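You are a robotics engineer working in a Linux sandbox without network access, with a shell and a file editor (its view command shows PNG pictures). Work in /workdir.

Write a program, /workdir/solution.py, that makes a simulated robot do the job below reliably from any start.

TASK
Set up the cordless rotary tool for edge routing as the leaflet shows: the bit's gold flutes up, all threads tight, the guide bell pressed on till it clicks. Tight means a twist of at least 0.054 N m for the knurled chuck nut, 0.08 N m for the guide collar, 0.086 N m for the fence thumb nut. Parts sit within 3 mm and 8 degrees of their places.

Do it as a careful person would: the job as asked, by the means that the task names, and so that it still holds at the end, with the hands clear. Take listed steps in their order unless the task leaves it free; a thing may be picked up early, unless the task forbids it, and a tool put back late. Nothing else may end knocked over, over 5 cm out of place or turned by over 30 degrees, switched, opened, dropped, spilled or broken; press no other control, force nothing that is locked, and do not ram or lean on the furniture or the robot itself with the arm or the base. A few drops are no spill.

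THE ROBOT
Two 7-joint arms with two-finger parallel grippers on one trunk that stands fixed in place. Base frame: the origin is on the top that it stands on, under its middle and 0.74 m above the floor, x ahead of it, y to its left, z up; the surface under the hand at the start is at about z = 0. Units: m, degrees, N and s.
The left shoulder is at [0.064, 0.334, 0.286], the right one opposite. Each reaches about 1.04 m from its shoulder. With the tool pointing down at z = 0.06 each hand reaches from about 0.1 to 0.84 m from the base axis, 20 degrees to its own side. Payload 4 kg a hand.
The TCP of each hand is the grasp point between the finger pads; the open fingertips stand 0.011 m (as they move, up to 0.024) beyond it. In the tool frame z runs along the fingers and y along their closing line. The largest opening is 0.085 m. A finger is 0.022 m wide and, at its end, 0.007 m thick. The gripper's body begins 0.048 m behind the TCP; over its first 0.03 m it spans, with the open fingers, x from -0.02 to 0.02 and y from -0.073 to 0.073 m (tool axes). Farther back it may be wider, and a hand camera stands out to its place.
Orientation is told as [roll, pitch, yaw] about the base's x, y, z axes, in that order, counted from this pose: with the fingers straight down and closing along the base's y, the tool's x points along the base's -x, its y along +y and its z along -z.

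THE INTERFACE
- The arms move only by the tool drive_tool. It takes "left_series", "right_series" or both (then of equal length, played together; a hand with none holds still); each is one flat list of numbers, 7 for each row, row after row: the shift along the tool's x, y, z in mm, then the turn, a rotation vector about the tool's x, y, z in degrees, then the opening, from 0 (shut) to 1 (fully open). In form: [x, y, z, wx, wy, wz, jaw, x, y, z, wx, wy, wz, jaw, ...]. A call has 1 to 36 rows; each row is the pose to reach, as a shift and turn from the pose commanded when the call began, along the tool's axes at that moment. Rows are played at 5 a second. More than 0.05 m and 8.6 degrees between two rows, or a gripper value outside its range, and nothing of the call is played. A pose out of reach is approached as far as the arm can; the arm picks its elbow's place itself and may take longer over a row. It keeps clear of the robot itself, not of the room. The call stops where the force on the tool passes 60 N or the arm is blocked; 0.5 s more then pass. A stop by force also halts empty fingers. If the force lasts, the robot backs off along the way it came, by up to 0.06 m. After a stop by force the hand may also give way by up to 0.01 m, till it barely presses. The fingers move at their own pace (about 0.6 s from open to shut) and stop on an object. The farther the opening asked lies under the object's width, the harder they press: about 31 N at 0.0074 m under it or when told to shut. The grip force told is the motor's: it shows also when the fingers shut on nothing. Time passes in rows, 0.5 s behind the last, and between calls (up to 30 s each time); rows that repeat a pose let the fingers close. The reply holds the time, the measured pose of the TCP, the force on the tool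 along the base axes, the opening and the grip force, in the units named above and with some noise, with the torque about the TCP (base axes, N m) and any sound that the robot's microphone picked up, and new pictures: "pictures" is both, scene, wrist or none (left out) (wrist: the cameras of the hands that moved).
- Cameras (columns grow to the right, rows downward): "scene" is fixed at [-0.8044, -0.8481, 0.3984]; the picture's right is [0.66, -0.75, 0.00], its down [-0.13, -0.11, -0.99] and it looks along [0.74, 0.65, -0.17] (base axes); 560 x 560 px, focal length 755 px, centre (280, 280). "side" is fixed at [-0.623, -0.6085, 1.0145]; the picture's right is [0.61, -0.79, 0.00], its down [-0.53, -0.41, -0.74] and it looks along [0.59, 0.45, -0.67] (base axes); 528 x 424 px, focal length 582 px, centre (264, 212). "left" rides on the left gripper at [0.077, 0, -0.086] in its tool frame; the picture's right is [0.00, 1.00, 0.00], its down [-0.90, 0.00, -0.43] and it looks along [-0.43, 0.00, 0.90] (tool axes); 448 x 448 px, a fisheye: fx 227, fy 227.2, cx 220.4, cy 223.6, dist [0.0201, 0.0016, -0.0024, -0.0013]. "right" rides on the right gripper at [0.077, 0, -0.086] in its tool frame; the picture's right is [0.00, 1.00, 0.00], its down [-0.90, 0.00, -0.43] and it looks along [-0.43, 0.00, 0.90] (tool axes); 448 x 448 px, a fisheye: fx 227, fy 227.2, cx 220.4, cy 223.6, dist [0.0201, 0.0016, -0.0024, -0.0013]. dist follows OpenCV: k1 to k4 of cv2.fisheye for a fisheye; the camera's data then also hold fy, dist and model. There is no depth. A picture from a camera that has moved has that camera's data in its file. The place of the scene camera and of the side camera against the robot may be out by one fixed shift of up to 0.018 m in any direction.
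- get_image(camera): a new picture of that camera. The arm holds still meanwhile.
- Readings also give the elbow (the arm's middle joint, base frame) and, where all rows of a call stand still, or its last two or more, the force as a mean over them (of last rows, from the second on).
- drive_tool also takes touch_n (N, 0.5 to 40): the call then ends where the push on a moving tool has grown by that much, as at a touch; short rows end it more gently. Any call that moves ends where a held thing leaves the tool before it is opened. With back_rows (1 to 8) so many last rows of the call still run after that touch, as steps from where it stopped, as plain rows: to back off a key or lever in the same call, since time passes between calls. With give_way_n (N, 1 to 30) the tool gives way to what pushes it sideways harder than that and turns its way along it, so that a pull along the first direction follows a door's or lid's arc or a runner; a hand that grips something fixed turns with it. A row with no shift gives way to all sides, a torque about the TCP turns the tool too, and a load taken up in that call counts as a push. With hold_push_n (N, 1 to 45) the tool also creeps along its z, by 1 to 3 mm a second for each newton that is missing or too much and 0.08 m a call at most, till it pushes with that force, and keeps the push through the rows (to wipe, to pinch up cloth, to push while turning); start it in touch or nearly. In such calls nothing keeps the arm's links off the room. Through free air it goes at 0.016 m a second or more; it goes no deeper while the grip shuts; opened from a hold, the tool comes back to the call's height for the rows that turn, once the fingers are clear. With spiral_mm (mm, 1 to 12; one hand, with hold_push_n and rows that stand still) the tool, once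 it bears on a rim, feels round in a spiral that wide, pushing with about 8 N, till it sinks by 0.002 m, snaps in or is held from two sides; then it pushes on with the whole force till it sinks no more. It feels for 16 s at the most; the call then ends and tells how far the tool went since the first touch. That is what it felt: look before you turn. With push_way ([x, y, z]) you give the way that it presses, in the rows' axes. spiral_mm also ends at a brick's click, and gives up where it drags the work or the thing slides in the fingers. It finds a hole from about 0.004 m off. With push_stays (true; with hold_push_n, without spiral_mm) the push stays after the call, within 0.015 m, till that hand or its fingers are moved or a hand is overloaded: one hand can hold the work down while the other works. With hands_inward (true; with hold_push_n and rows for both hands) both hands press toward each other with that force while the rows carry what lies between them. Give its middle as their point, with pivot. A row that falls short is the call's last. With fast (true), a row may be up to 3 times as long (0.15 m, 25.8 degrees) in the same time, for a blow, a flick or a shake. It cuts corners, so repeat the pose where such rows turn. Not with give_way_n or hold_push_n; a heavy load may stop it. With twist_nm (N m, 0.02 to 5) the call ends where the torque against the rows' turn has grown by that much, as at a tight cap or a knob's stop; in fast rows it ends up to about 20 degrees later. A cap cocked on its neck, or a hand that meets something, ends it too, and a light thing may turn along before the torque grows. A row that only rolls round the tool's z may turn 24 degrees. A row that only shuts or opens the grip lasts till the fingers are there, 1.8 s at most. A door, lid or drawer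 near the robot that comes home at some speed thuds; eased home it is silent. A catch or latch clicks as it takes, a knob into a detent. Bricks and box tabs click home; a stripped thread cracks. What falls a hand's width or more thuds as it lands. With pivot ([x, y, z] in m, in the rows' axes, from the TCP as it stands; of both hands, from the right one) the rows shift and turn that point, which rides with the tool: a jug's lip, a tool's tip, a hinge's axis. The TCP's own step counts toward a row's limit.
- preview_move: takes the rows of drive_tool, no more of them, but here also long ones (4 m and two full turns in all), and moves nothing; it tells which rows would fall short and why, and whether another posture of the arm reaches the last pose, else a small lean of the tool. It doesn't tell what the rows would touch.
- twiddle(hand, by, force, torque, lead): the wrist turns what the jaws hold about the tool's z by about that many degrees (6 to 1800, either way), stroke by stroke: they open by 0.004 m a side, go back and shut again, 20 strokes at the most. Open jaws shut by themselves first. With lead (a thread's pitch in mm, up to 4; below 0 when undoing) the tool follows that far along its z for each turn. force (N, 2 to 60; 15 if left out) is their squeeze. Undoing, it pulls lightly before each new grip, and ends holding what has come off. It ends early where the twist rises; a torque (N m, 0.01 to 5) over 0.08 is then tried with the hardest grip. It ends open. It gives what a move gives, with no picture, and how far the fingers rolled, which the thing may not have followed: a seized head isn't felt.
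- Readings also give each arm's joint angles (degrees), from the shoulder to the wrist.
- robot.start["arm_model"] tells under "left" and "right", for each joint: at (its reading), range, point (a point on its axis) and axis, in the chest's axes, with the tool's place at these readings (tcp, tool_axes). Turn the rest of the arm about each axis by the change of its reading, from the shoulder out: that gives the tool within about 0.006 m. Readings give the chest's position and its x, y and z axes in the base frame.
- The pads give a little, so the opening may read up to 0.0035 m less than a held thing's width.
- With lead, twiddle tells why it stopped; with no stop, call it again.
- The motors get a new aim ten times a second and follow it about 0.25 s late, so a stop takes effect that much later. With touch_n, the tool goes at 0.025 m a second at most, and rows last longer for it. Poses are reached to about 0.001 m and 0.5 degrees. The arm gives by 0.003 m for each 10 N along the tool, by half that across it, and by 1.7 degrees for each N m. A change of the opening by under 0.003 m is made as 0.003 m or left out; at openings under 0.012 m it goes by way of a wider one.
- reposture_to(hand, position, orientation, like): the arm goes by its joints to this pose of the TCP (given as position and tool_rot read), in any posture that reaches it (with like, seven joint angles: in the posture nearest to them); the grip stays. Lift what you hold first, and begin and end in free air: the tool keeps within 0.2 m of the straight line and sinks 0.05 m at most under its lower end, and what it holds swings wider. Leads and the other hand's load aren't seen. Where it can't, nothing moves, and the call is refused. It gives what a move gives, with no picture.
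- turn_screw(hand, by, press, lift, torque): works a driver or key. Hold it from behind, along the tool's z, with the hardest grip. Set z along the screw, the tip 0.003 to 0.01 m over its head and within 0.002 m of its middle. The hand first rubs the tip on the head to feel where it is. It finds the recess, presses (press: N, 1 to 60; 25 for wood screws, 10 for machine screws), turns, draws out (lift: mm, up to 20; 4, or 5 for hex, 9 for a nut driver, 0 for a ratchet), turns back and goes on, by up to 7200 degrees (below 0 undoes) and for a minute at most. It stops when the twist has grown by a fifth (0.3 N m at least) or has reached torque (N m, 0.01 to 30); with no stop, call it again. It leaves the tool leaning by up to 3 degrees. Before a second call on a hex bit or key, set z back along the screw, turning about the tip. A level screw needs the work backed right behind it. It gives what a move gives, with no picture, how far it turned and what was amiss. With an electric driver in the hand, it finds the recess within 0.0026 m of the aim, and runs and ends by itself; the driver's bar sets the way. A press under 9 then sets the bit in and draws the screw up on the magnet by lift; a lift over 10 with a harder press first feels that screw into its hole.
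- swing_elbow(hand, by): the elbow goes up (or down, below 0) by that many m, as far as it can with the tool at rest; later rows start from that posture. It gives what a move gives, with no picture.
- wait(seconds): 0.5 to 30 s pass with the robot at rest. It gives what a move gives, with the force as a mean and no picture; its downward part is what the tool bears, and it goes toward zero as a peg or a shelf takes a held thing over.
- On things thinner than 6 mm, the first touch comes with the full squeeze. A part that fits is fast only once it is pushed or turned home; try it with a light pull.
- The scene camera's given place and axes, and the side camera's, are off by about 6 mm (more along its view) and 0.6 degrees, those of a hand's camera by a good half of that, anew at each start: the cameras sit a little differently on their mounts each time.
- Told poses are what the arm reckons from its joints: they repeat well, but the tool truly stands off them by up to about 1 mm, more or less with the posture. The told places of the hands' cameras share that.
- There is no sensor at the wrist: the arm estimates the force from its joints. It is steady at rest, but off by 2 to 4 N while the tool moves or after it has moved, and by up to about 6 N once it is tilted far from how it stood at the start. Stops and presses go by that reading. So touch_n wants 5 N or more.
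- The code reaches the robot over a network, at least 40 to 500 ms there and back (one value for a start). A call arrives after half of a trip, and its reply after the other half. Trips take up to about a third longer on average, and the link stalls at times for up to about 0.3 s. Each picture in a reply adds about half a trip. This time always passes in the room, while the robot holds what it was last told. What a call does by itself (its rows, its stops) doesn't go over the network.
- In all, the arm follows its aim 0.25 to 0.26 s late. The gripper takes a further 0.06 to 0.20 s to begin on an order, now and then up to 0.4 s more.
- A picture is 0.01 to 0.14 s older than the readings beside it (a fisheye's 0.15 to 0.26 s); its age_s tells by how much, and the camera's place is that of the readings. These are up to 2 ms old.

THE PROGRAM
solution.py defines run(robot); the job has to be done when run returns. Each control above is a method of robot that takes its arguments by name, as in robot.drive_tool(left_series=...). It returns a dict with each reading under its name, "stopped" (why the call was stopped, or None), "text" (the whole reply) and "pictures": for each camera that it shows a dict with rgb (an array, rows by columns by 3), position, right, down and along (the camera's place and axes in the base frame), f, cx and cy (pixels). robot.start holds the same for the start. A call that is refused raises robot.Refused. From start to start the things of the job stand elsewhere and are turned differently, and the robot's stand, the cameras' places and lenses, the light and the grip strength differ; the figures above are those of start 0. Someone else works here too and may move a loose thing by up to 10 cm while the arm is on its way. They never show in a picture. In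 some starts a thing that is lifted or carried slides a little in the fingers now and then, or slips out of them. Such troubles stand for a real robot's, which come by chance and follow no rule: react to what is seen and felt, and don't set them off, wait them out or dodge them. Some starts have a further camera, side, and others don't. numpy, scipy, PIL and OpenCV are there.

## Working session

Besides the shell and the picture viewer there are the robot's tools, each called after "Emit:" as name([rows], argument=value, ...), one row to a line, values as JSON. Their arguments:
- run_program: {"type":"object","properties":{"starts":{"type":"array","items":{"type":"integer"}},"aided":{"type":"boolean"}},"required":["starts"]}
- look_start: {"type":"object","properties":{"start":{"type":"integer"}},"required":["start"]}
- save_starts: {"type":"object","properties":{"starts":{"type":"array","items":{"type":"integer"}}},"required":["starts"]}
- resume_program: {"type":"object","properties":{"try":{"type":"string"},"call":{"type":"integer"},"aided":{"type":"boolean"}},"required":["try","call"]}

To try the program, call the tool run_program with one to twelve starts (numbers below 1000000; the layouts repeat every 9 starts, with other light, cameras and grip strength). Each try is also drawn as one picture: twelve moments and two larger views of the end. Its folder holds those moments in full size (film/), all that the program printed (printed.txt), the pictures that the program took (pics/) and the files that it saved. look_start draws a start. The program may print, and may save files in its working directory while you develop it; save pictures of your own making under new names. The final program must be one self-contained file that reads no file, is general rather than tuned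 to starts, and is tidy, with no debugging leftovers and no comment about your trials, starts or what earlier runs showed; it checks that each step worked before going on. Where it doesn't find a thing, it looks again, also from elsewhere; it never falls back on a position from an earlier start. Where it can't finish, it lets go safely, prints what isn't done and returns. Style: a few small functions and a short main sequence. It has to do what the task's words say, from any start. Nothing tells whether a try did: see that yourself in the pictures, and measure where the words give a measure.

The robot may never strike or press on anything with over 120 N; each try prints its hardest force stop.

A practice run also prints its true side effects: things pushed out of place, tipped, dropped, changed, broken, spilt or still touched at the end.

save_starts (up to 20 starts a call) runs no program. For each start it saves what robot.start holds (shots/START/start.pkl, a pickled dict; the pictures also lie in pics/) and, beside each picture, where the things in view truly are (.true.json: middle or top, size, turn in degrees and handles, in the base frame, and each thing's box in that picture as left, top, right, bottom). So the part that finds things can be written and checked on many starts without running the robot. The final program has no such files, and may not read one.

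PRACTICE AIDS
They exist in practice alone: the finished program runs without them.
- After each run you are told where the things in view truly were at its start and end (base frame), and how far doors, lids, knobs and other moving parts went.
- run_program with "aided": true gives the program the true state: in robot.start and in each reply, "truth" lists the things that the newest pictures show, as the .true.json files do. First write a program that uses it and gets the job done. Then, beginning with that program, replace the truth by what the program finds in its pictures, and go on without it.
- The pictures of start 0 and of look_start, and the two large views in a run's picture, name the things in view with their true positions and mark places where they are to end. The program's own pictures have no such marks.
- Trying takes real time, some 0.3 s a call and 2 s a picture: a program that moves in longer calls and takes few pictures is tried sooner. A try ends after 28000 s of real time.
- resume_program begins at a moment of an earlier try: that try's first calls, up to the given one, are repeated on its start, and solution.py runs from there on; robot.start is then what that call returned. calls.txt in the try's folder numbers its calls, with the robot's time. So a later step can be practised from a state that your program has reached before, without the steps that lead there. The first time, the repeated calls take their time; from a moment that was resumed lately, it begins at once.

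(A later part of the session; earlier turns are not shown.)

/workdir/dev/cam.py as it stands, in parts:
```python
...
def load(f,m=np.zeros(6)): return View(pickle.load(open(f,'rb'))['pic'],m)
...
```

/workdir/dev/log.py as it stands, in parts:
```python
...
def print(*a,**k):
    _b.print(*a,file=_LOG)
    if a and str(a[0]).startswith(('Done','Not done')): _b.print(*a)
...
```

```bash
cd /workdir && for d in runs/023_start* runs/024* runs/025*; do echo "== $d"; cat $d/log.txt 2>/dev/null | grep -E "^EV|left the" | cut -c1-170 | head -14; done | head -150
```

```text
== runs/023_start20
EV collet -1 48.3 [155.1  79.9  49.1] [ 0.24  0.19 26.1   0.   90.    7.2 ] 43.3
EV chuck nut -1 96.6 [152.5 166.   50.4] [-0.4 -0.1 27.4  1.  80.  14.8] 44.0
EV collar -1 150.6 [ 29.1 106.1  40. ] [ -0.04  -0.22  23.     0.   149.    30.  ] 43.7
EV collar 7 175.3 [ 28.9 105.9 289.8] [  0.9   0.6  23.8   0.  153.   29.6] 43.8
== runs/023_start21
EV collet -1 43.5 [154.9  80.1  49.9] [-0.1  -0.01 26.9   1.   90.    7.1 ] 41.1
== runs/023_start25
EV collet -1 45.8 [154.9  80.1  49.4] [ 0.04 -0.01 26.4   0.   90.    7.3 ] 67.4
EV collet 1 51.0 [155.2  79.1 289.7] [  0.34   0.04  26.7    0.   141.     7.3 ] 66.3
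EV chuck nut -1 95.7 [164.1 166.   49.7] [ 0.29  0.05 26.7   0.   91.   14.9 ] 67.1
EV chuck nut 2 104.0 [125.  -50.8 289.2] [  0.18   0.75  26.2    0.   130.    14.9 ] 67.0
EV chuck nut 8 121.1 [163.6 166.4 180.5] [ -0.17   0.6   26.5    0.   108.    14.5 ] 66.7
EV collar -1 149.0 [ 91.2 150.9  39.6] [  0.35  -0.16  22.6    0.   154.    29.7 ] 66.7
EV collar 1 154.0 [ 90.4 150.3 290.1] [  0.96  -0.03  22.09   0.   161.    28.7 ] 66.5
EV collar 3 158.9 [107.3  51.2 290. ] [  0.23  -0.32  19.     0.   162.    28.4 ] 66.3
== runs/023_start27
EV collet -1 35.8 [154.8  80.   49.7] [-0.2   0.09 26.7   0.   90.    7.1 ] 64.9
EV chuck nut -1 80.7 [166.  168.3  46.9] [ 0.    0.74 23.9   0.   91.   14.9 ] 64.3
EV collar -1 127.4 [ 64.9 131.9  39.8] [   0.94    0.64   22.8     0.   -177.     30.1 ] 64.7
== runs/023_start28
EV collet -1 41.9 [155.3  80.1  50.8] [ 0.4 -0.1 27.8  0.  90.   7.1] 61.7
EV chuck nut -1 104.1 [163.1 188.1  47.6] [ 0.19 -0.1  24.6   0.   85.   14.8 ] 62.1
EV collar -1 173.9 [ 78.8 120.2  41.1] [ -0.36   0.03  24.1    0.   121.    29.2 ] 61.4
== runs/023_start29
EV collet -1 47.6 [155.   80.3  50.1] [-0.14 -0.3  27.1   0.   90.    7.2 ] 60.1
EV chuck nut -1 105.3 [152.8 164.   50.5] [-0.3 -0.1 27.5  0.  79.  14.8] 61.1
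EV collar -1 166.3 [ 28.7 106.   40.5] [ -0.23   0.3   23.5    0.   149.    29.9 ] 61.0
== runs/023_start30
== runs/023_start32
EV collet -1 46.4 [155.   80.1  51.3] [ 0.1 -0.1 28.3  1.  90.   7.2] 31.6
EV collet 2 55.0 [140.4  15.9 291. ] [-0.7   0.05 29.    0.   54.    7.2 ] 31.6
EV chuck nut -1 105.8 [165.  177.2  47.9] [-0.09 -0.24 24.9   0.   92.   14.8 ] 32.0
EV chuck nut 1 109.6 [164.8 177.3 182. ] [ -0.29  -0.34  25.     0.   113.    13.7 ] 31.3
EV chuck nut 3 118.5 [164.8 177.7 290.4] [ -0.24  -0.74  23.4    0.   113.    13.7 ] 31.8
EV collar -1 163.2 [ 86.7 148.8  41.4] [  0.52  -0.42  24.4    0.   126.    28.3 ] 32.3
EV thumb -1 246.1 [  49.7 -111.1   26.5] [-0.03  0.73 19.5   0.   -6.   16.  ] 32.1
EV thumb 2 253.7 [124.9 -50.  290. ] [ -0.    0.9  19.    0.  -15.   15.2] 32.4
EV thumb 6 260.6 [125.8 -50.1 290.5] [ -0.1   0.8  19.5   0.  -26.   15.2] 31.9
EV bell -1 295.2 [ 212.7 -165.5   61.7] [13.8   0.65 25.67  1.    1.   57.6 ] 31.8
== runs/023_start33
EV collet -1 49.3 [155.1  80.3  49.3] [ 0.1  -0.25 26.3   0.   90.    7.2 ] 46.8
EV chuck nut -1 115.4 [164.  190.   45.9] [ 0.    0.04 22.9   0.   95.   14.7 ] 47.4
EV collar -1 185.9 [ 9.8 93.3 38.9] [ -0.28  -0.02  21.9    0.   137.    29.7 ] 47.0
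EV thumb -1 273.8 [  88.2 -151.2   26.9] [ -0.2   -0.76  19.9    0.   -31.    15.6 ] 46.5
EV thumb 1 280.6 [  87.1 -150.6  290.8] [ -0.6   -0.86  19.8    0.   -20.    15.3 ] 47.0
EV thumb 2 282.6 [124.9 -49.7 290. ] [  0.27  -0.07  20.     0.   -20.    14.7 ] 46.6
EV bell -1 322.9 [ 232.7 -215.8   62.3] [14.33 -0.09 26.33  0.    0.   57.9 ] 46.7
EV bell 5 346.0 [ 231.3 -215.8  290.5] [12.39  0.38 26.5   5.   -2.   57.6 ] 46.3
== runs/023_start34
EV collet -1 36.4 [154.8  80.2  51. ] [-0.25 -0.1  28.    0.   90.    7.2 ] 58.9
EV chuck nut -1 95.1 [164.5 167.1  49.1] [ 0.5  -0.06 26.1   0.   91.   14.8 ] 58.5
EV collar -1 158.5 [ 91.  151.3  41.5] [ -0.35  -0.11  24.5    0.   154.    29.5 ] 58.6
EV collar 4 173.7 [108.7  51.4 291.2] [ -0.05   0.58  25.2    0.   157.    29.2 ] 58.6
== runs/023_start35
== runs/023_start36
EV collet -1 39.1 [155.1  79.8  49.6] [ 0.01  0.25 26.6   0.   90.    7.3 ] 45.6
EV chuck nut -1 94.2 [165.9 168.2  49.1] [-0.1  0.8 26.1  0.  91.  14.7] 45.8
EV collar -1 150.3 [ 65.4 132.1  40.3] [   0.98    0.15   23.3     0.   -177.     29.9 ] 46.1
EV collar 6 172.6 [124.7 -50.4 290.4] [   0.66    0.53   24.4     0.   -168.     29.3 ] 46.1
== runs/024_start20
EV collet -1 103.5 [154.8  80.2  49.4] [ 0.03 -0.35 26.4   0.   67.5   6.8 ] 43.2
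EV collet 1 108.6 [154.5  79.9 170.7] [ 0.52  0.14 27.7   0.   67.5   6.8 ] 43.4
EV collet 3 114.5 [148.7  57.1 289.3] [-0.1  -0.35 26.3   0.   67.5   6.8 ] 43.0
EV survived
== runs/025_start20
```

```bash
cd /workdir && cat runs/023_start35/log.txt | cut -c1-260 | head -20; cut -c1-200 runs/023_start35/calls.txt | head; python3 - <<'E'
import pickle,glob,numpy as np
np.set_printoptions(precision=2,suppress=True,linewidth=200)
for f in sorted(glob.glob('shots/*/start.pkl'),key=lambda f:int(f.split('/')[1])):
    s=pickle.load(open(f,'rb'))
    print(f.split('/')[1],*[ (np.array(s[h+'_position']),np.array(s[h+'_tool_rot']),np.round(s[h+'_joint angles']).astype(int).tolist()) for h in('left','right')])
E
```

```text
    ! #2 t=3 l [348.   -3.5 449.8] [2.1, -1.8, -0.7] w 0.0853 left hand out of reach, approached as far as the arm can: row 2 (row 2: the arm would meet the other arm; short by 0.022 m and 0.0 degrees)
  SHORT [ 250.    -3.5  450.  -180. ] [348.   -3.5 449.8] [46.4, 19.0, -4.3, 57.1, 1.5, 104.0, 129.8]
    ! #3 t=4 l [347.8  -3.6 450. ] [2.0, -1.8, -0.6] w 0.0853 left hand out of reach, approached as far as the arm can: row 1 (row 1: the arm would meet the other arm; short by 0.025 m and 0.0 degrees)
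  SHORT [ 250.    -3.5  450.  -180. ] [347.8  -3.6 450. ] [46.4, 19.0, -4.3, 57.1, 1.4, 104.0, 129.8]
1 1.8 s drive_tool
2 2.8 s drive_tool
3 3.6 s drive_tool
0 (array([ 0.38, -0.02,  0.27]), array([0., 0., 0.]), [46, 24, -3, 82, 1, 74, 131]) (array([ 0.34, -0.31,  0.37]), array([0., 0., 0.]), [94, -22, 64, 100, 20, 90, 148])
1 (array([ 0.38, -0.01,  0.33]), array([0.1, 0. , 0.1]), [33, 23, -22, 76, 8, 83, 126]) (array([ 0.35, -0.29,  0.34]), array([ 0.3,  0. , -0.1]), [111, -33, 66, 103, 29, 91, 132])
2 (array([ 0.37, -0.04,  0.35]), array([0., 0., 0.]), [53, 24, 7, 68, -3, 89, 133]) (array([ 0.34, -0.42,  0.38]), array([0. , 0.1, 0. ]), [-20, -2, -2, 94, 0, 88, -162])
3 (array([ 0.38, -0.02,  0.3 ]), array([0., 0., 0.]), [52, 23, 6, 80, -2, 78, 134]) (array([ 0.36, -0.51,  0.34]), array([0. , 0. , 0.1]), [-4, 6, 31, 95, -3, 80, -145])
4 (array([0.37, 0.08, 0.4 ]), array([0., 0., 0.]), [39, 11, 0, 76, 0, 92, 141]) (array([ 0.38, -0.25,  0.35]), array([0. , 0. , 0.1]), [-38, 7, -56, 95, 6, 82, 161])
5 (array([ 0.38, -0.  ,  0.36]), array([0., 0., 0.]), [46, 20, -1, 72, 0, 88, 133]) (array([ 0.33, -0.32,  0.3 ]), array([ 0. , -0.1,  0. ]), [-107, -37, -62, 111, -32, 88, -129])
6 (array([ 0.38, -0.02,  0.38]), array([0.1, 0. , 0.1]), [50, 22, 4, 66, -1, 92, 133]) (array([ 0.29, -0.36,  0.32]), array([0. , 0. , 0.1]), [-97, -28, -53, 112, -22, 86, -131])
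7 (array([ 0.38, -0.01,  0.36]), array([0., 0., 0.]), [34, 22, -20, 72, 7, 88, 127]) (array([ 0.3 , -0.35,  0.33]), array([0.1, 0.1, 0. ]), [-97, -28, -54, 110, -22, 88, -133])
8 (array([0.37, 0.04, 0.31]), array([0. , 0. , 0.1]), [37, 17, -7, 86, 2, 78, 136]) (array([ 0.35, -0.3 ,  0.4 ]), array([-0.1, -0.1,  0.1]), [106, -26, 64, 93, 24, 98, 139])
9 (array([ 0.38, -0.01,  0.32]), array([0. , 0. , 0.1]), [33, 23, -22, 76, 8, 82, 126]) (array([ 0.36, -0.41,  0.35]), array([0., 0., 0.]), [94, -34, 68, 101, 32, 93, 152])
10 (array([0.38, 0.03, 0.38]), array([0.1, 0. , 0. ]), [43, 17, -1, 72, 0, 91, 136]) (array([ 0.33, -0.33,  0.36]), array([ 0. , -0.1,  0. ]), [-98, -28, -60, 101, -24, 94, -140])
11 (array([ 0.38, -0.  ,  0.39]), array([0. , 0. , 0.1]), [49, 20, 5, 67, -2, 93, 135]) (array([ 0.36, -0.49,  0.4 ]), array([ 0. , -0.1,  0. ]), [-6, 2, 23, 88, -1, 90, -150])
12 (array([ 0.37, -0.04,  0.3 ]), array([0.1, 0.1, 0. ]), [52, 25, 4, 75, -2, 80, 131]) (array([ 0.28, -0.37,  0.3 ]), array([0. , 0. , 0.1]), [-96, -28, -52, 116, -22, 82, -130])
13 (array([0.36, 0.1 , 0.4 ]), array([0., 0., 0.]), [35, 9, -3, 80, 0, 91, 142]) (array([ 0.37, -0.27,  0.38]), array([ 0. , -0.1,  0.1]), [119, -30, 71, 95, 28, 95, 132])
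14 (array([ 0.38, -0.03,  0.37]), array([-0.1,  0. ,  0. ]), [50, 22, 2, 67, -1, 91, 133]) (array([ 0.3 , -0.34,  0.33]), array([0. , 0.1, 0. ]), [-100, -30, -57, 109, -25, 89, -132])
15 (array([ 0.37, -0.03,  0.34]), array([0., 0., 0.]), [48, 23, -2, 72, 1, 85, 131]) (array([ 0.29, -0.36,  0.31]), array([0., 0., 0.]), [-96, -27, -55, 113, -22, 84, -134])
16 (array([ 0.38, -0.03,  0.48]), array([-0.1, -0.1,  0.1]), [50, 28, 2, 37, -1, 115, 132]) (array([ 0.36, -0.41,  0.33]), array([0. , 0. , 0.1]), [-137, -46, -60, 100, -40, 104, -105])
17 (array([0.37, 0.03, 0.32]), array([ 0. ,  0. , -0.1]), [31, 18, -17, 83, 5, 79, 132]) (array([ 0.32, -0.33,  0.4 ]), array([0., 0., 0.]), [90, -26, 56, 97, 21, 98, 146])
```

```bash
cd /workdir && grep -n -A200 "second thumb nut" runs/017_start22/printed.txt | grep -E "settle|SHORT|rolled|reach|Not" | cut -c1-250 | head -30; echo; grep -E "settle" runs/017_start22/printed.txt | cut -c1-200 | tail -12
```

```text
187-  settle #478 [ 13.96 -88.17  26.89 -90.     0.  ] miss [0.14 0.17 0.91] q [ 82  42 -21 111  26  32 -30]
196-  settle #489 [104.82 -45.47 257.45 -90.     0.  ] miss [ 0.08 -0.33  0.35] q [ 58  15 -32 101   8  66  -2]
198-    ! #493 t=1204 l [106.1 -45.2 247.4] [-0.1, 0.0, 0.7] w 0.0237 fingers rolled: 720.0 | strokes: 5
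199-    ! #495 t=1261 l [106.5 -45.6 244.3] [-1.1, -0.3, 0.0] w 0.0229 fingers rolled: 720.0 | strokes: 5
200-    ! #497 t=1320 l [105.9 -45.  242.7] [-0.9, -0.6, -0.6] w 0.0229 fingers rolled: 720.0 | strokes: 5
201-    ! #499 t=1334 l [105.7 -46.2 243.5] [-1.7, -0.1, 0.3] w 0.0229 fingers rolled: 11.0 | strokes: 2 | stopped: the twist at the wrist rose to the torque asked for
202-    ! #502 t=1338 l [104.6 -45.4 266.6] [-0.7, -1.0, -1.1] w 0.0853 left hand out of reach, approached as far as the arm can: row 5 (row 5: joint 6, 7 at its end (1 is at the shoulder); short by 0.001 m and 6.0 degrees)
203-  SHORT [ 104.82  -45.52  266.34 -125.  ] [104.6 -45.4 266.6] [43.8, 71.4, -123.6, 99.4, 63.3, 117.6, 175.2]
204-    ! #503 t=1340 l [103.7 -44.1 266.2] [-0.2, -0.2, -0.6] w 0.0853 left hand out of reach, approached as far as the arm can: row 1 (row 1: joint 6, 7 at its end (1 is at the shoulder); short by 0.001 m and 7.0 degrees)
205-  SHORT [ 104.82  -45.52  266.34 -125.  ] [103.7 -44.1 266.2] [43.7, 71.5, -123.7, 99.7, 63.1, 117.4, 175.4]
206-    ! #504 t=1341 l [103.2 -43.9 265.5] [-0.2, -1.2, 0.0] w 0.0853 left hand out of reach, approached as far as the arm can: row 1 (row 1: joint 6, 7 at its end (1 is at the shoulder); short by 0.001 m and 8.0 degrees)
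207-  SHORT [104.82 -45.52 266.34 -75.  ] [103.2 -43.9 265.5] [43.7, 71.5, -123.7, 99.9, 63.1, 117.3, 175.3]
208-    ! #505 t=1342 l [102.3 -43.1 265.6] [-0.1, -1.2, -0.3] w 0.0853 left hand out of reach, approached as far as the arm can: row 1 (row 1: joint 6, 7 at its end (1 is at the shoulder); short by 0.001 m and 8.0 degrees)
209-  SHORT [104.82 -45.52 266.34 -75.  ] [102.3 -43.1 265.6] [43.8, 71.5, -123.8, 100.0, 63.0, 117.4, 175.6]
210:Not done: second thumb nut, and the steps after it (the thumb nut does not sit in its place).
211-    ! #506 t=1343 l [101.5 -42.3 274. ] [-0.5, -0.1, -0.8] w 0.0853 left hand out of reach, approached as far as the arm can: row 1 (row 1: joint 6, 7 at its end (1 is at the shoulder); short by 0.019 m and 0.0 degrees)
212-  SHORT [102.69 -42.89 350.    28.2    0.3 ] [101.5 -42.3 274. ] [43.9, 70.4, -124.1, 99.5, 62.4, 117.6, 175.5]

  settle #189 [125.18  -0.14 250.82 180.     0.  ] miss [ 0.12 -0.26 -0.62] q [ 59   9 -22 109   4  63  97]
  settle #231 [ 34.03 122.78  40.42 180.     0.  ] miss [ 0.07 -0.28 -0.22] q [ 92  40  -1 104   2  36  85]
  settle #242 [125.7   -0.34 254.69 180.     0.  ] miss [ 0.1   0.24 -0.19] q [ 78   7   0 109   0  64 101]
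  settle #308 [ 155.41 -141.94   61.5  -111.15    0.  ] miss [-0.41 -0.56  1.7 ] q [ 69  41 -14  98  13  42  21]
  settle #322 [125.33  -0.73 280.4  -90.     0.  ] miss [-0.03  0.03  1.1 ] q [ 62   6 -18 105   2  68   9]
  settle #329 [125.33  -0.14 234.51 -90.  ] miss [ 0.17 -0.26  1.19] q [ 62   9 -18 111   3  60   8]
  settle #372 [ 255.71 -209.67   21.75  -95.13    0.  ] miss [ 0.09  0.17 -0.05] q [ 62  54 -14  78  15  50  14]
  settle #387 [124.85 -32.28 250.09 -90.13   0.  ] miss [ 0.15 -0.12 -0.59] q [ 61  13 -22 104   5  64   5]
  settle #424 [   8.58 -129.62   26.67  -90.      0.  ] miss [-0.38  0.12 -0.37] q [ 88  44 -12 102  14  35 -19]
  settle #436 [144.82 -45.57 256.27 -90.     0.  ] miss [-0.12  0.27  0.13] q [ 64  14 -16 100   4  66   8]
  settle #478 [ 13.96 -88.17  26.89 -90.     0.  ] miss [0.14 0.17 0.91] q [ 82  42 -21 111  26  32 -30]
  settle #489 [104.82 -45.47 257.45 -90.     0.  ] miss [ 0.08 -0.33  0.35] q [ 58  15 -32 101   8  66  -2]
```

```bash
cd /workdir && cat runs/017_start*/printed.txt | grep -E "^  in hand" | python3 -c "
import sys,re,collections,numpy as np
d=collections.defaultdict(list)
for l in sys.stdin:
    m=re.match(r'  in hand #\d+ (.*?) (None|\[.*?\])',l); d[m[1]].append(None if m[2]=='None' else [float(x) for x in m[2][1:-1].split()])
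np.set_printoptions(precision=1,suppress=True,linewidth=200)
for k,v in d.items():
    a=np.array([x for x in v if x]); print(k,len(v),'none',sum(x is None for x in v)); 
    if len(a): print('  x',np.sort(a[:,0])[[0,1,len(a)//2,-2,-1]],'y',np.sort(a[:,1])[[0,1,len(a)//2,-2,-1]])
"; cat runs/017_start*/printed.txt | grep -E "^    spot" | python3 -c "
import sys,re,collections,numpy as np
d=collections.defaultdict(list)
for l in sys.stdin:
    m=re.match(r'    spot #\d+ (.*?) (\d) \[.*\] (-?[\d.]+)',l); d[m[1],m[2]].append(float(m[3]))
np.set_printoptions(precision=2,suppress=True,linewidth=200)
for k,v in sorted(d.items()): v=np.sort(v); print(k,len(v),v[:14],np.median(v))
"; cut -c1-250 runs/018_start21/*.txt | grep -v "^[0-9]* [0-9.]* s" | head -30
```

```text
collet 17 none 0
  x [-0.6 -0.4 -0.   0.3  0.5] y [-1.1 -0.5 -0.1  0.3  0.6]
bit 17 none 17
chuck nut 14 none 0
  x [-0.6 -0.4  0.1  0.4  0.5] y [-0.6 -0.6 -0.2  0.2  0.2]
guide collar 14 none 0
  x [-0.6 -0.3 -0.   0.3  0.7] y [-0.7 -0.6 -0.1  0.1  0.1]
guide bell 16 none 2
  x [-2.4 -1.1  0.1  0.7  1.9] y [-0.5 -0.5  0.3  0.9  1.2]
fence 12 none 0
  x [-0.9 -0.8 -0.2  0.1  0.2] y [-0.7 -0.6  0.1  0.4  0.7]
thumb nut 27 none 1
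  x [-1.5 -1.4 -0.8 -0.2  0.1] y [-0.5 -0.5  0.1  0.5  0.5]
('bit', '2') 8 [0.28 0.31 0.32 0.32 0.32 0.33 0.36 0.37] 0.32
('chuck nut', '1') 76 [0.71 0.76 0.8  0.8  0.8  0.8  0.81 0.81 0.81 0.83 0.83 0.84 0.85 0.85] 0.91
('chuck nut', '2') 14 [0.73 0.75 0.76 0.76 0.77 0.77 0.79 0.96 0.97 0.98 0.98 0.98 0.98 0.98] 0.875
('collet', '1') 51 [0.63 0.67 0.7  0.71 0.72 0.73 0.74 0.74 0.75 0.76 0.77 0.77 0.78 0.79] 0.85
('collet', '2') 29 [0.25 0.27 0.28 0.28 0.31 0.31 0.31 0.31 0.32 0.35 0.35 0.35 0.38 0.39] 0.4
('fence', '1') 38 [0.83 0.86 0.86 0.87 0.9  0.9  0.91 0.91 0.92 0.93 0.94 0.94 0.96 0.97] 0.975
('fence', '2') 7 [0.95 0.95 0.95 0.97 0.97 0.97 0.98] 0.97
('guide bell', '1') 50 [0.37 0.43 0.45 0.45 0.45 0.46 0.46 0.46 0.46 0.46 0.47 0.54 0.59 0.6 ] 0.715
('guide bell', '2') 16 [0.37 0.38 0.38 0.43 0.45 0.46 0.48 0.48 0.48 0.76 0.77 0.8  0.81 0.81] 0.48
('guide collar', '1') 43 [0.68 0.68 0.71 0.72 0.74 0.74 0.75 0.75 0.76 0.76 0.78 0.79 0.79 0.8 ] 0.88
('guide collar', '2') 8 [0.8  0.81 0.82 0.83 0.85 0.86 0.87 0.88] 0.84
('rack', '2') 9 [0.96 0.97 0.98 0.98 0.98 0.98 0.98 0.98 0.98] 0.98
('thumb nut', '1') 72 [0.6  0.66 0.68 0.68 0.69 0.7  0.71 0.72 0.73 0.73 0.73 0.73 0.73 0.75] 0.87
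('thumb nut', '2') 32 [0.33 0.38 0.4  0.41 0.41 0.42 0.42 0.43 0.45 0.46 0.47 0.48 0.48 0.5 ] 0.545
('tool shaft', '1') 45 [0.83 0.9  0.93 0.95 0.95 0.96 0.96 0.96 0.96 0.97 0.97 0.97 0.97 0.97] 0.98
('tool stand', '2') 9 [0.48 0.49 0.51 0.52 0.53 0.56 0.6  0.61 0.62] 0.53
('guide bell', array([13.52,  0.73, 23.98]), 0, -94.0)
    TRUE moved guide bell [ 132. -179.   41.] yaw -94.0 tilt 0
0 564.7 [ 133.4 -165.4   65. ] [-1.6, 0.3, -2.0] 0.0575 40.9 ('guide bell', array([13.7 ,  0.52, 23.98]), 0, -94.0)
    TRUE moved guide bell [ 132. -179.   46.] yaw -94.0 tilt 0
1 565.9 [ 133.5 -166.    70.1] [-0.7, -1.6, -0.3] 0.0575 40.3 ('guide bell', array([13.11,  0.66, 24.08]), 0, -94.0)
    TRUE moved guide bell [ 132. -179.   26.] yaw -96.0 tilt 52
2 567.6 [ 133.2 -165.5   75.7] [-1.4, 1.0, 1.5] 0.0508 40.9 ('guide bell', array([13.55,  0.22, 49.7 ]), 52, -96.0)
    TRUE moved guide bell [ 132. -179.   30.] yaw -96.0 tilt 52
3 568.9 [ 133.3 -165.5   79.8] [0.4, 0.6, -1.2] 0.0508 40.6 ('guide bell', array([13.56,  0.34, 49.8 ]), 52, -96.0)
4 570.1 [ 133.4 -166.2   85.6] [0.0, -0.1, -2.1] 0.0508 41.1 ('guide bell', array([12.86,  0.48, 50.6 ]), 52, -96.0)
5 571.3 [ 133.7 -165.6   90.6] [-0.3, 0.0, -2.4] 0.0508 41.3 ('guide bell', array([13.48,  0.75, 49.6 ]), 52, -96.0)
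6 572.5 [ 133.8 -165.5   94.9] [-1.0, 0.6, -2.2] 0.0508 40.7 ('guide bell', array([13.59,  0.84, 49.9 ]), 52, -96.0)
    TRUE moved guide bell [ 133. -179.   51.] yaw -96.0 tilt 52
7 573.7 [ 133.8 -165.8  100.7] [-1.3, 0.1, -1.6] 0.0508 40.2 ('guide bell', array([13.22, -0.08, 49.7 ]), 52, -96.0)
    TRUE moved guide bell [ 133. -179.   72.] yaw -96.0 tilt 53
8 574.7 [ 133.8 -165.   121.8] [-1.2, 0.0, -2.2] 0.0508 40.3 ('guide bell', array([14.2 , -0.22, 49.75]), 53, -96.0)
    TRUE moved guide bell [ 132. -179.   94.] yaw -96.0 tilt 53
9 575.8 [ 133.7 -165.7  144.2] [-0.9, 0.7, -2.7] 0.0508 40.4 ('guide bell', array([13.56,  0.73, 50.15]), 53, -96.0)
    TRUE moved guide bell [ 132. -179.  116.] yaw -96.0 tilt 53
10 576.8 [ 133.4 -166.   165.6] [0.0, 1.6, -1.9] 0.0508 40.0 ('guide bell', array([13.24,  0.45, 49.55]), 53, -96.0)
    TRUE moved guide bell [ 132. -179.  138.] yaw -96.0 tilt 53
11 577.8 [ 133.5 -166.1  188.2] [-0.7, 0.9, -1.6] 0.0508 40.5 ('guide bell', array([13.15,  0.55, 50.16]), 53, -96.0)
    TRUE moved guide bell [ 133. -179.  160.] yaw -96.0 tilt 53
12 578.8 [ 134.6 -165.9  210.4] [-0.5, 0.3, -2.5] 0.0508 39.8 ('guide bell', array([13.35,  0.75, 50.35]), 53, -96.0)
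    TRUE moved guide bell [ 133. -179.  182.] yaw -96.0 tilt 53
13 579.8 [ 133.9 -165.9  232.5] [-1.0, -1.0, -0.8] 0.0508 40.4 ('guide bell', array([13.31,  0.03, 50.45]), 53, -96.0)
    TRUE moved guide bell [ 133. -179.  204.] yaw -96.0 tilt 53
14 580.8 [ 134.2 -165.8  254.1] [-1.8, 0.5, -1.0] 0.0508 39.4 ('guide bell', array([13.43,  0.24, 50.05]), 53, -96.0)
    TRUE moved guide bell [ 133. -180.  226.] yaw -96.0 tilt 53
15 581.9 [ 134.3 -166.5  275.6] [-1.2, 0.4, -3.0] 0.0508 40.6 ('guide bell', array([13.82,  0.32, 49.53]), 53, -96.0)
```

```bash
cd /workdir && grep -n -E "^==|plan|#29[0-9]|#28[0-9]" runs/017_start21/printed.txt | cut -c1-200 | head -30; sed -n 275,305p runs/017_start21/calls.txt; ls runs/017_start21/pics | tr '\n' ' '
```

```text
1:== #0 t 0.0 real 0
11:== #41 t 62.5 real 73
14:  plan collet [154.55  79.9   50.   180.     0.  ] [145.0, 215.0]
33:== #90 t 122.6 real 141
36:  plan bit [155.17 129.3   62.   180.     0.  ] [145.0, 215.0]
48:== #139 t 190.5 real 221
52:  plan chuck nut [161.15 156.3   47.   180.     0.  ] [145.0, 215.0]
74:== #195 t 358.4 real 434
77:  plan guide collar [ 64.57 117.13  40.   195.     0.  ] [160.0, 230.0]
98:== #247 t 492.4 real 624
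107:  plan guide bell [ 135.44 -166.2    61.    -96.      0.  ] [-131.0, -61.0]
108:    spot #288 guide bell 1 [ 134.08 -166.2    53.    -94.  ] 0.78
109:    spot #288 guide bell 1 [ 132.72 -166.2    53.    -94.  ] 0.84
111:  settle #295 [ 133.5  -165.65   61.63  -93.68    0.  ] miss [-0.1  -0.05 -2.03] q [ 76  43 -10  94   9  44   4]
114:    spot #298 guide bell 1 [ 132.03 -165.64   53.63  -91.68] 0.74
115:  in hand #298 guide bell [ 0.21  0.51 -1.    0.07] point [ 0.15 -0.    6.47] w 0.0575
116:    ! #299 t=566 l [ 134.  -168.1   92.9] [-0.3, -1.2, 1.0] w 0.0 stopped in row 5 (left hand): the held thing left the tool; the commanded pose is now the measured one
128:  plan guide bell [ 138.81 -179.79   61.    -78.      0.  ] [-113.0, -43.0]
134:  plan guide bell [ 138.66 -180.34   61.    -78.      0.  ] [-113.0, -43.0]
196:  plan guide bell [ 138.16 -181.35   61.    -78.      0.  ] [-113.0, -43.0]
201:  plan guide bell [ 138.17 -180.7    61.    -78.      0.  ] [-113.0, -43.0]
275 534.5 s wait
276 534.6 s get_image
277 536.1 s drive_tool
278 537.2 s wait
279 537.4 s get_image
280 541.7 s preview_move
281 543.5 s drive_tool
282 545.5 s drive_tool
283 546.4 s drive_tool
284 547.5 s wait
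285 547.6 s get_image
286 550.1 s drive_tool
287 551.2 s wait
288 551.4 s get_image
289 553.1 s drive_tool
290 554.4 s drive_tool
291 555.2 s drive_tool
292 557.6 s drive_tool
293 558.4 s drive_tool
294 559.7 s drive_tool
295 560.9 s drive_tool
296 562.3 s drive_tool
297 563.4 s wait
298 563.6 s get_image
299 565.7 s drive_tool
300 566.7 s drive_tool
301 566.8 s preview_move
302 567.9 s drive_tool
303 569.7 s drive_tool
304 571.3 s drive_tool
305 572.1 s drive_tool
000_left.json 000_left.png 000_right.json 000_right.png 000_scene.json 000_scene.png 000_side.json 000_side.png 016_right.json 016_right.png 020_right.json 020_right.png 024_right.json 024_right.png 028_right.json 028_right.png 035_right.json 035_right.png 039_right.json 039_right.png 042_right.json 042_right.png 046_right.json 046_right.png 049_right.json 049_right.png 058_right.json 058_right.png 061_right.json 061_right.png 070_right.json 070_right.png 073_right.json 073_right.png 087_right.json 087_right.png 095_right.json 095_right.png 105_right.json 105_right.png 108_right.json 108_right.png 116_right.json 116_right.png 120_right.json 120_right.png 129_right.json 129_right.png 132_right.json 132_right.png 144_right.json 144_right.png 151_right.json 151_right.png 162_right.json 162_right.png 165_right.json 165_right.png 173_right.json 173_right.png 176_right.json 176_right.png 184_right.json 184_right.png 187_right.json 187_right.png 198_right.json 198_right.png 206_right.json 206_right.png 226_right.json 226_right.png 229_right.json 229_right.png 235_right.json 235_right.png 238_right.json 238_right.png 244_right.json 244_right.png 248_right.json 248_right.png 258_right.json 258_right.png 266_right.json 266_right.png 281_right.json 281_right.png 284_right.json 284_right.png 297_left.json 297_left.png 301_left.json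 301_left.png 304_left.json 304_left.png 307_left.json 307_left.png 310_left.json 310_left.png 315_left.json 315_left.png 318_left.json 318_left.png 324_left.json 324_left.png 328_left.json 328_left.png 338_left.json 338_left.png 347_left.json 347_left.png 353_left.json 353_left.png 357_left.json 357_left.png 361_left.json 361_left.png 364_left.json 364_left.png 368_left.json 368_left.png 371_left.json 371_left.png 377_left.json 377_left.png 380_left.json 380_left.png 384_left.json 384_left.png 387_left.json 387_left.png 393_left.json 393_left.png 397_left.json 397_left.png 404_left.json 404_left.png 407_left.json 407_left.png 411_left.json 411_left.png 414_left.json 414_left.png 421_left.json 421_left.png 424_left.json 424_left.png 436_left.json 436_left.png 442_left.json 442_left.png 526_left.json 526_left.png 540_left.json 540_left.png 543_left.json 543_left.png 550_left.json 550_left.png 553_left.json 553_left.png 560_left.json 560_left.png 563_left.json 563_left.png 569_left.json 569_left.png 572_left.json 572_left.png 
```

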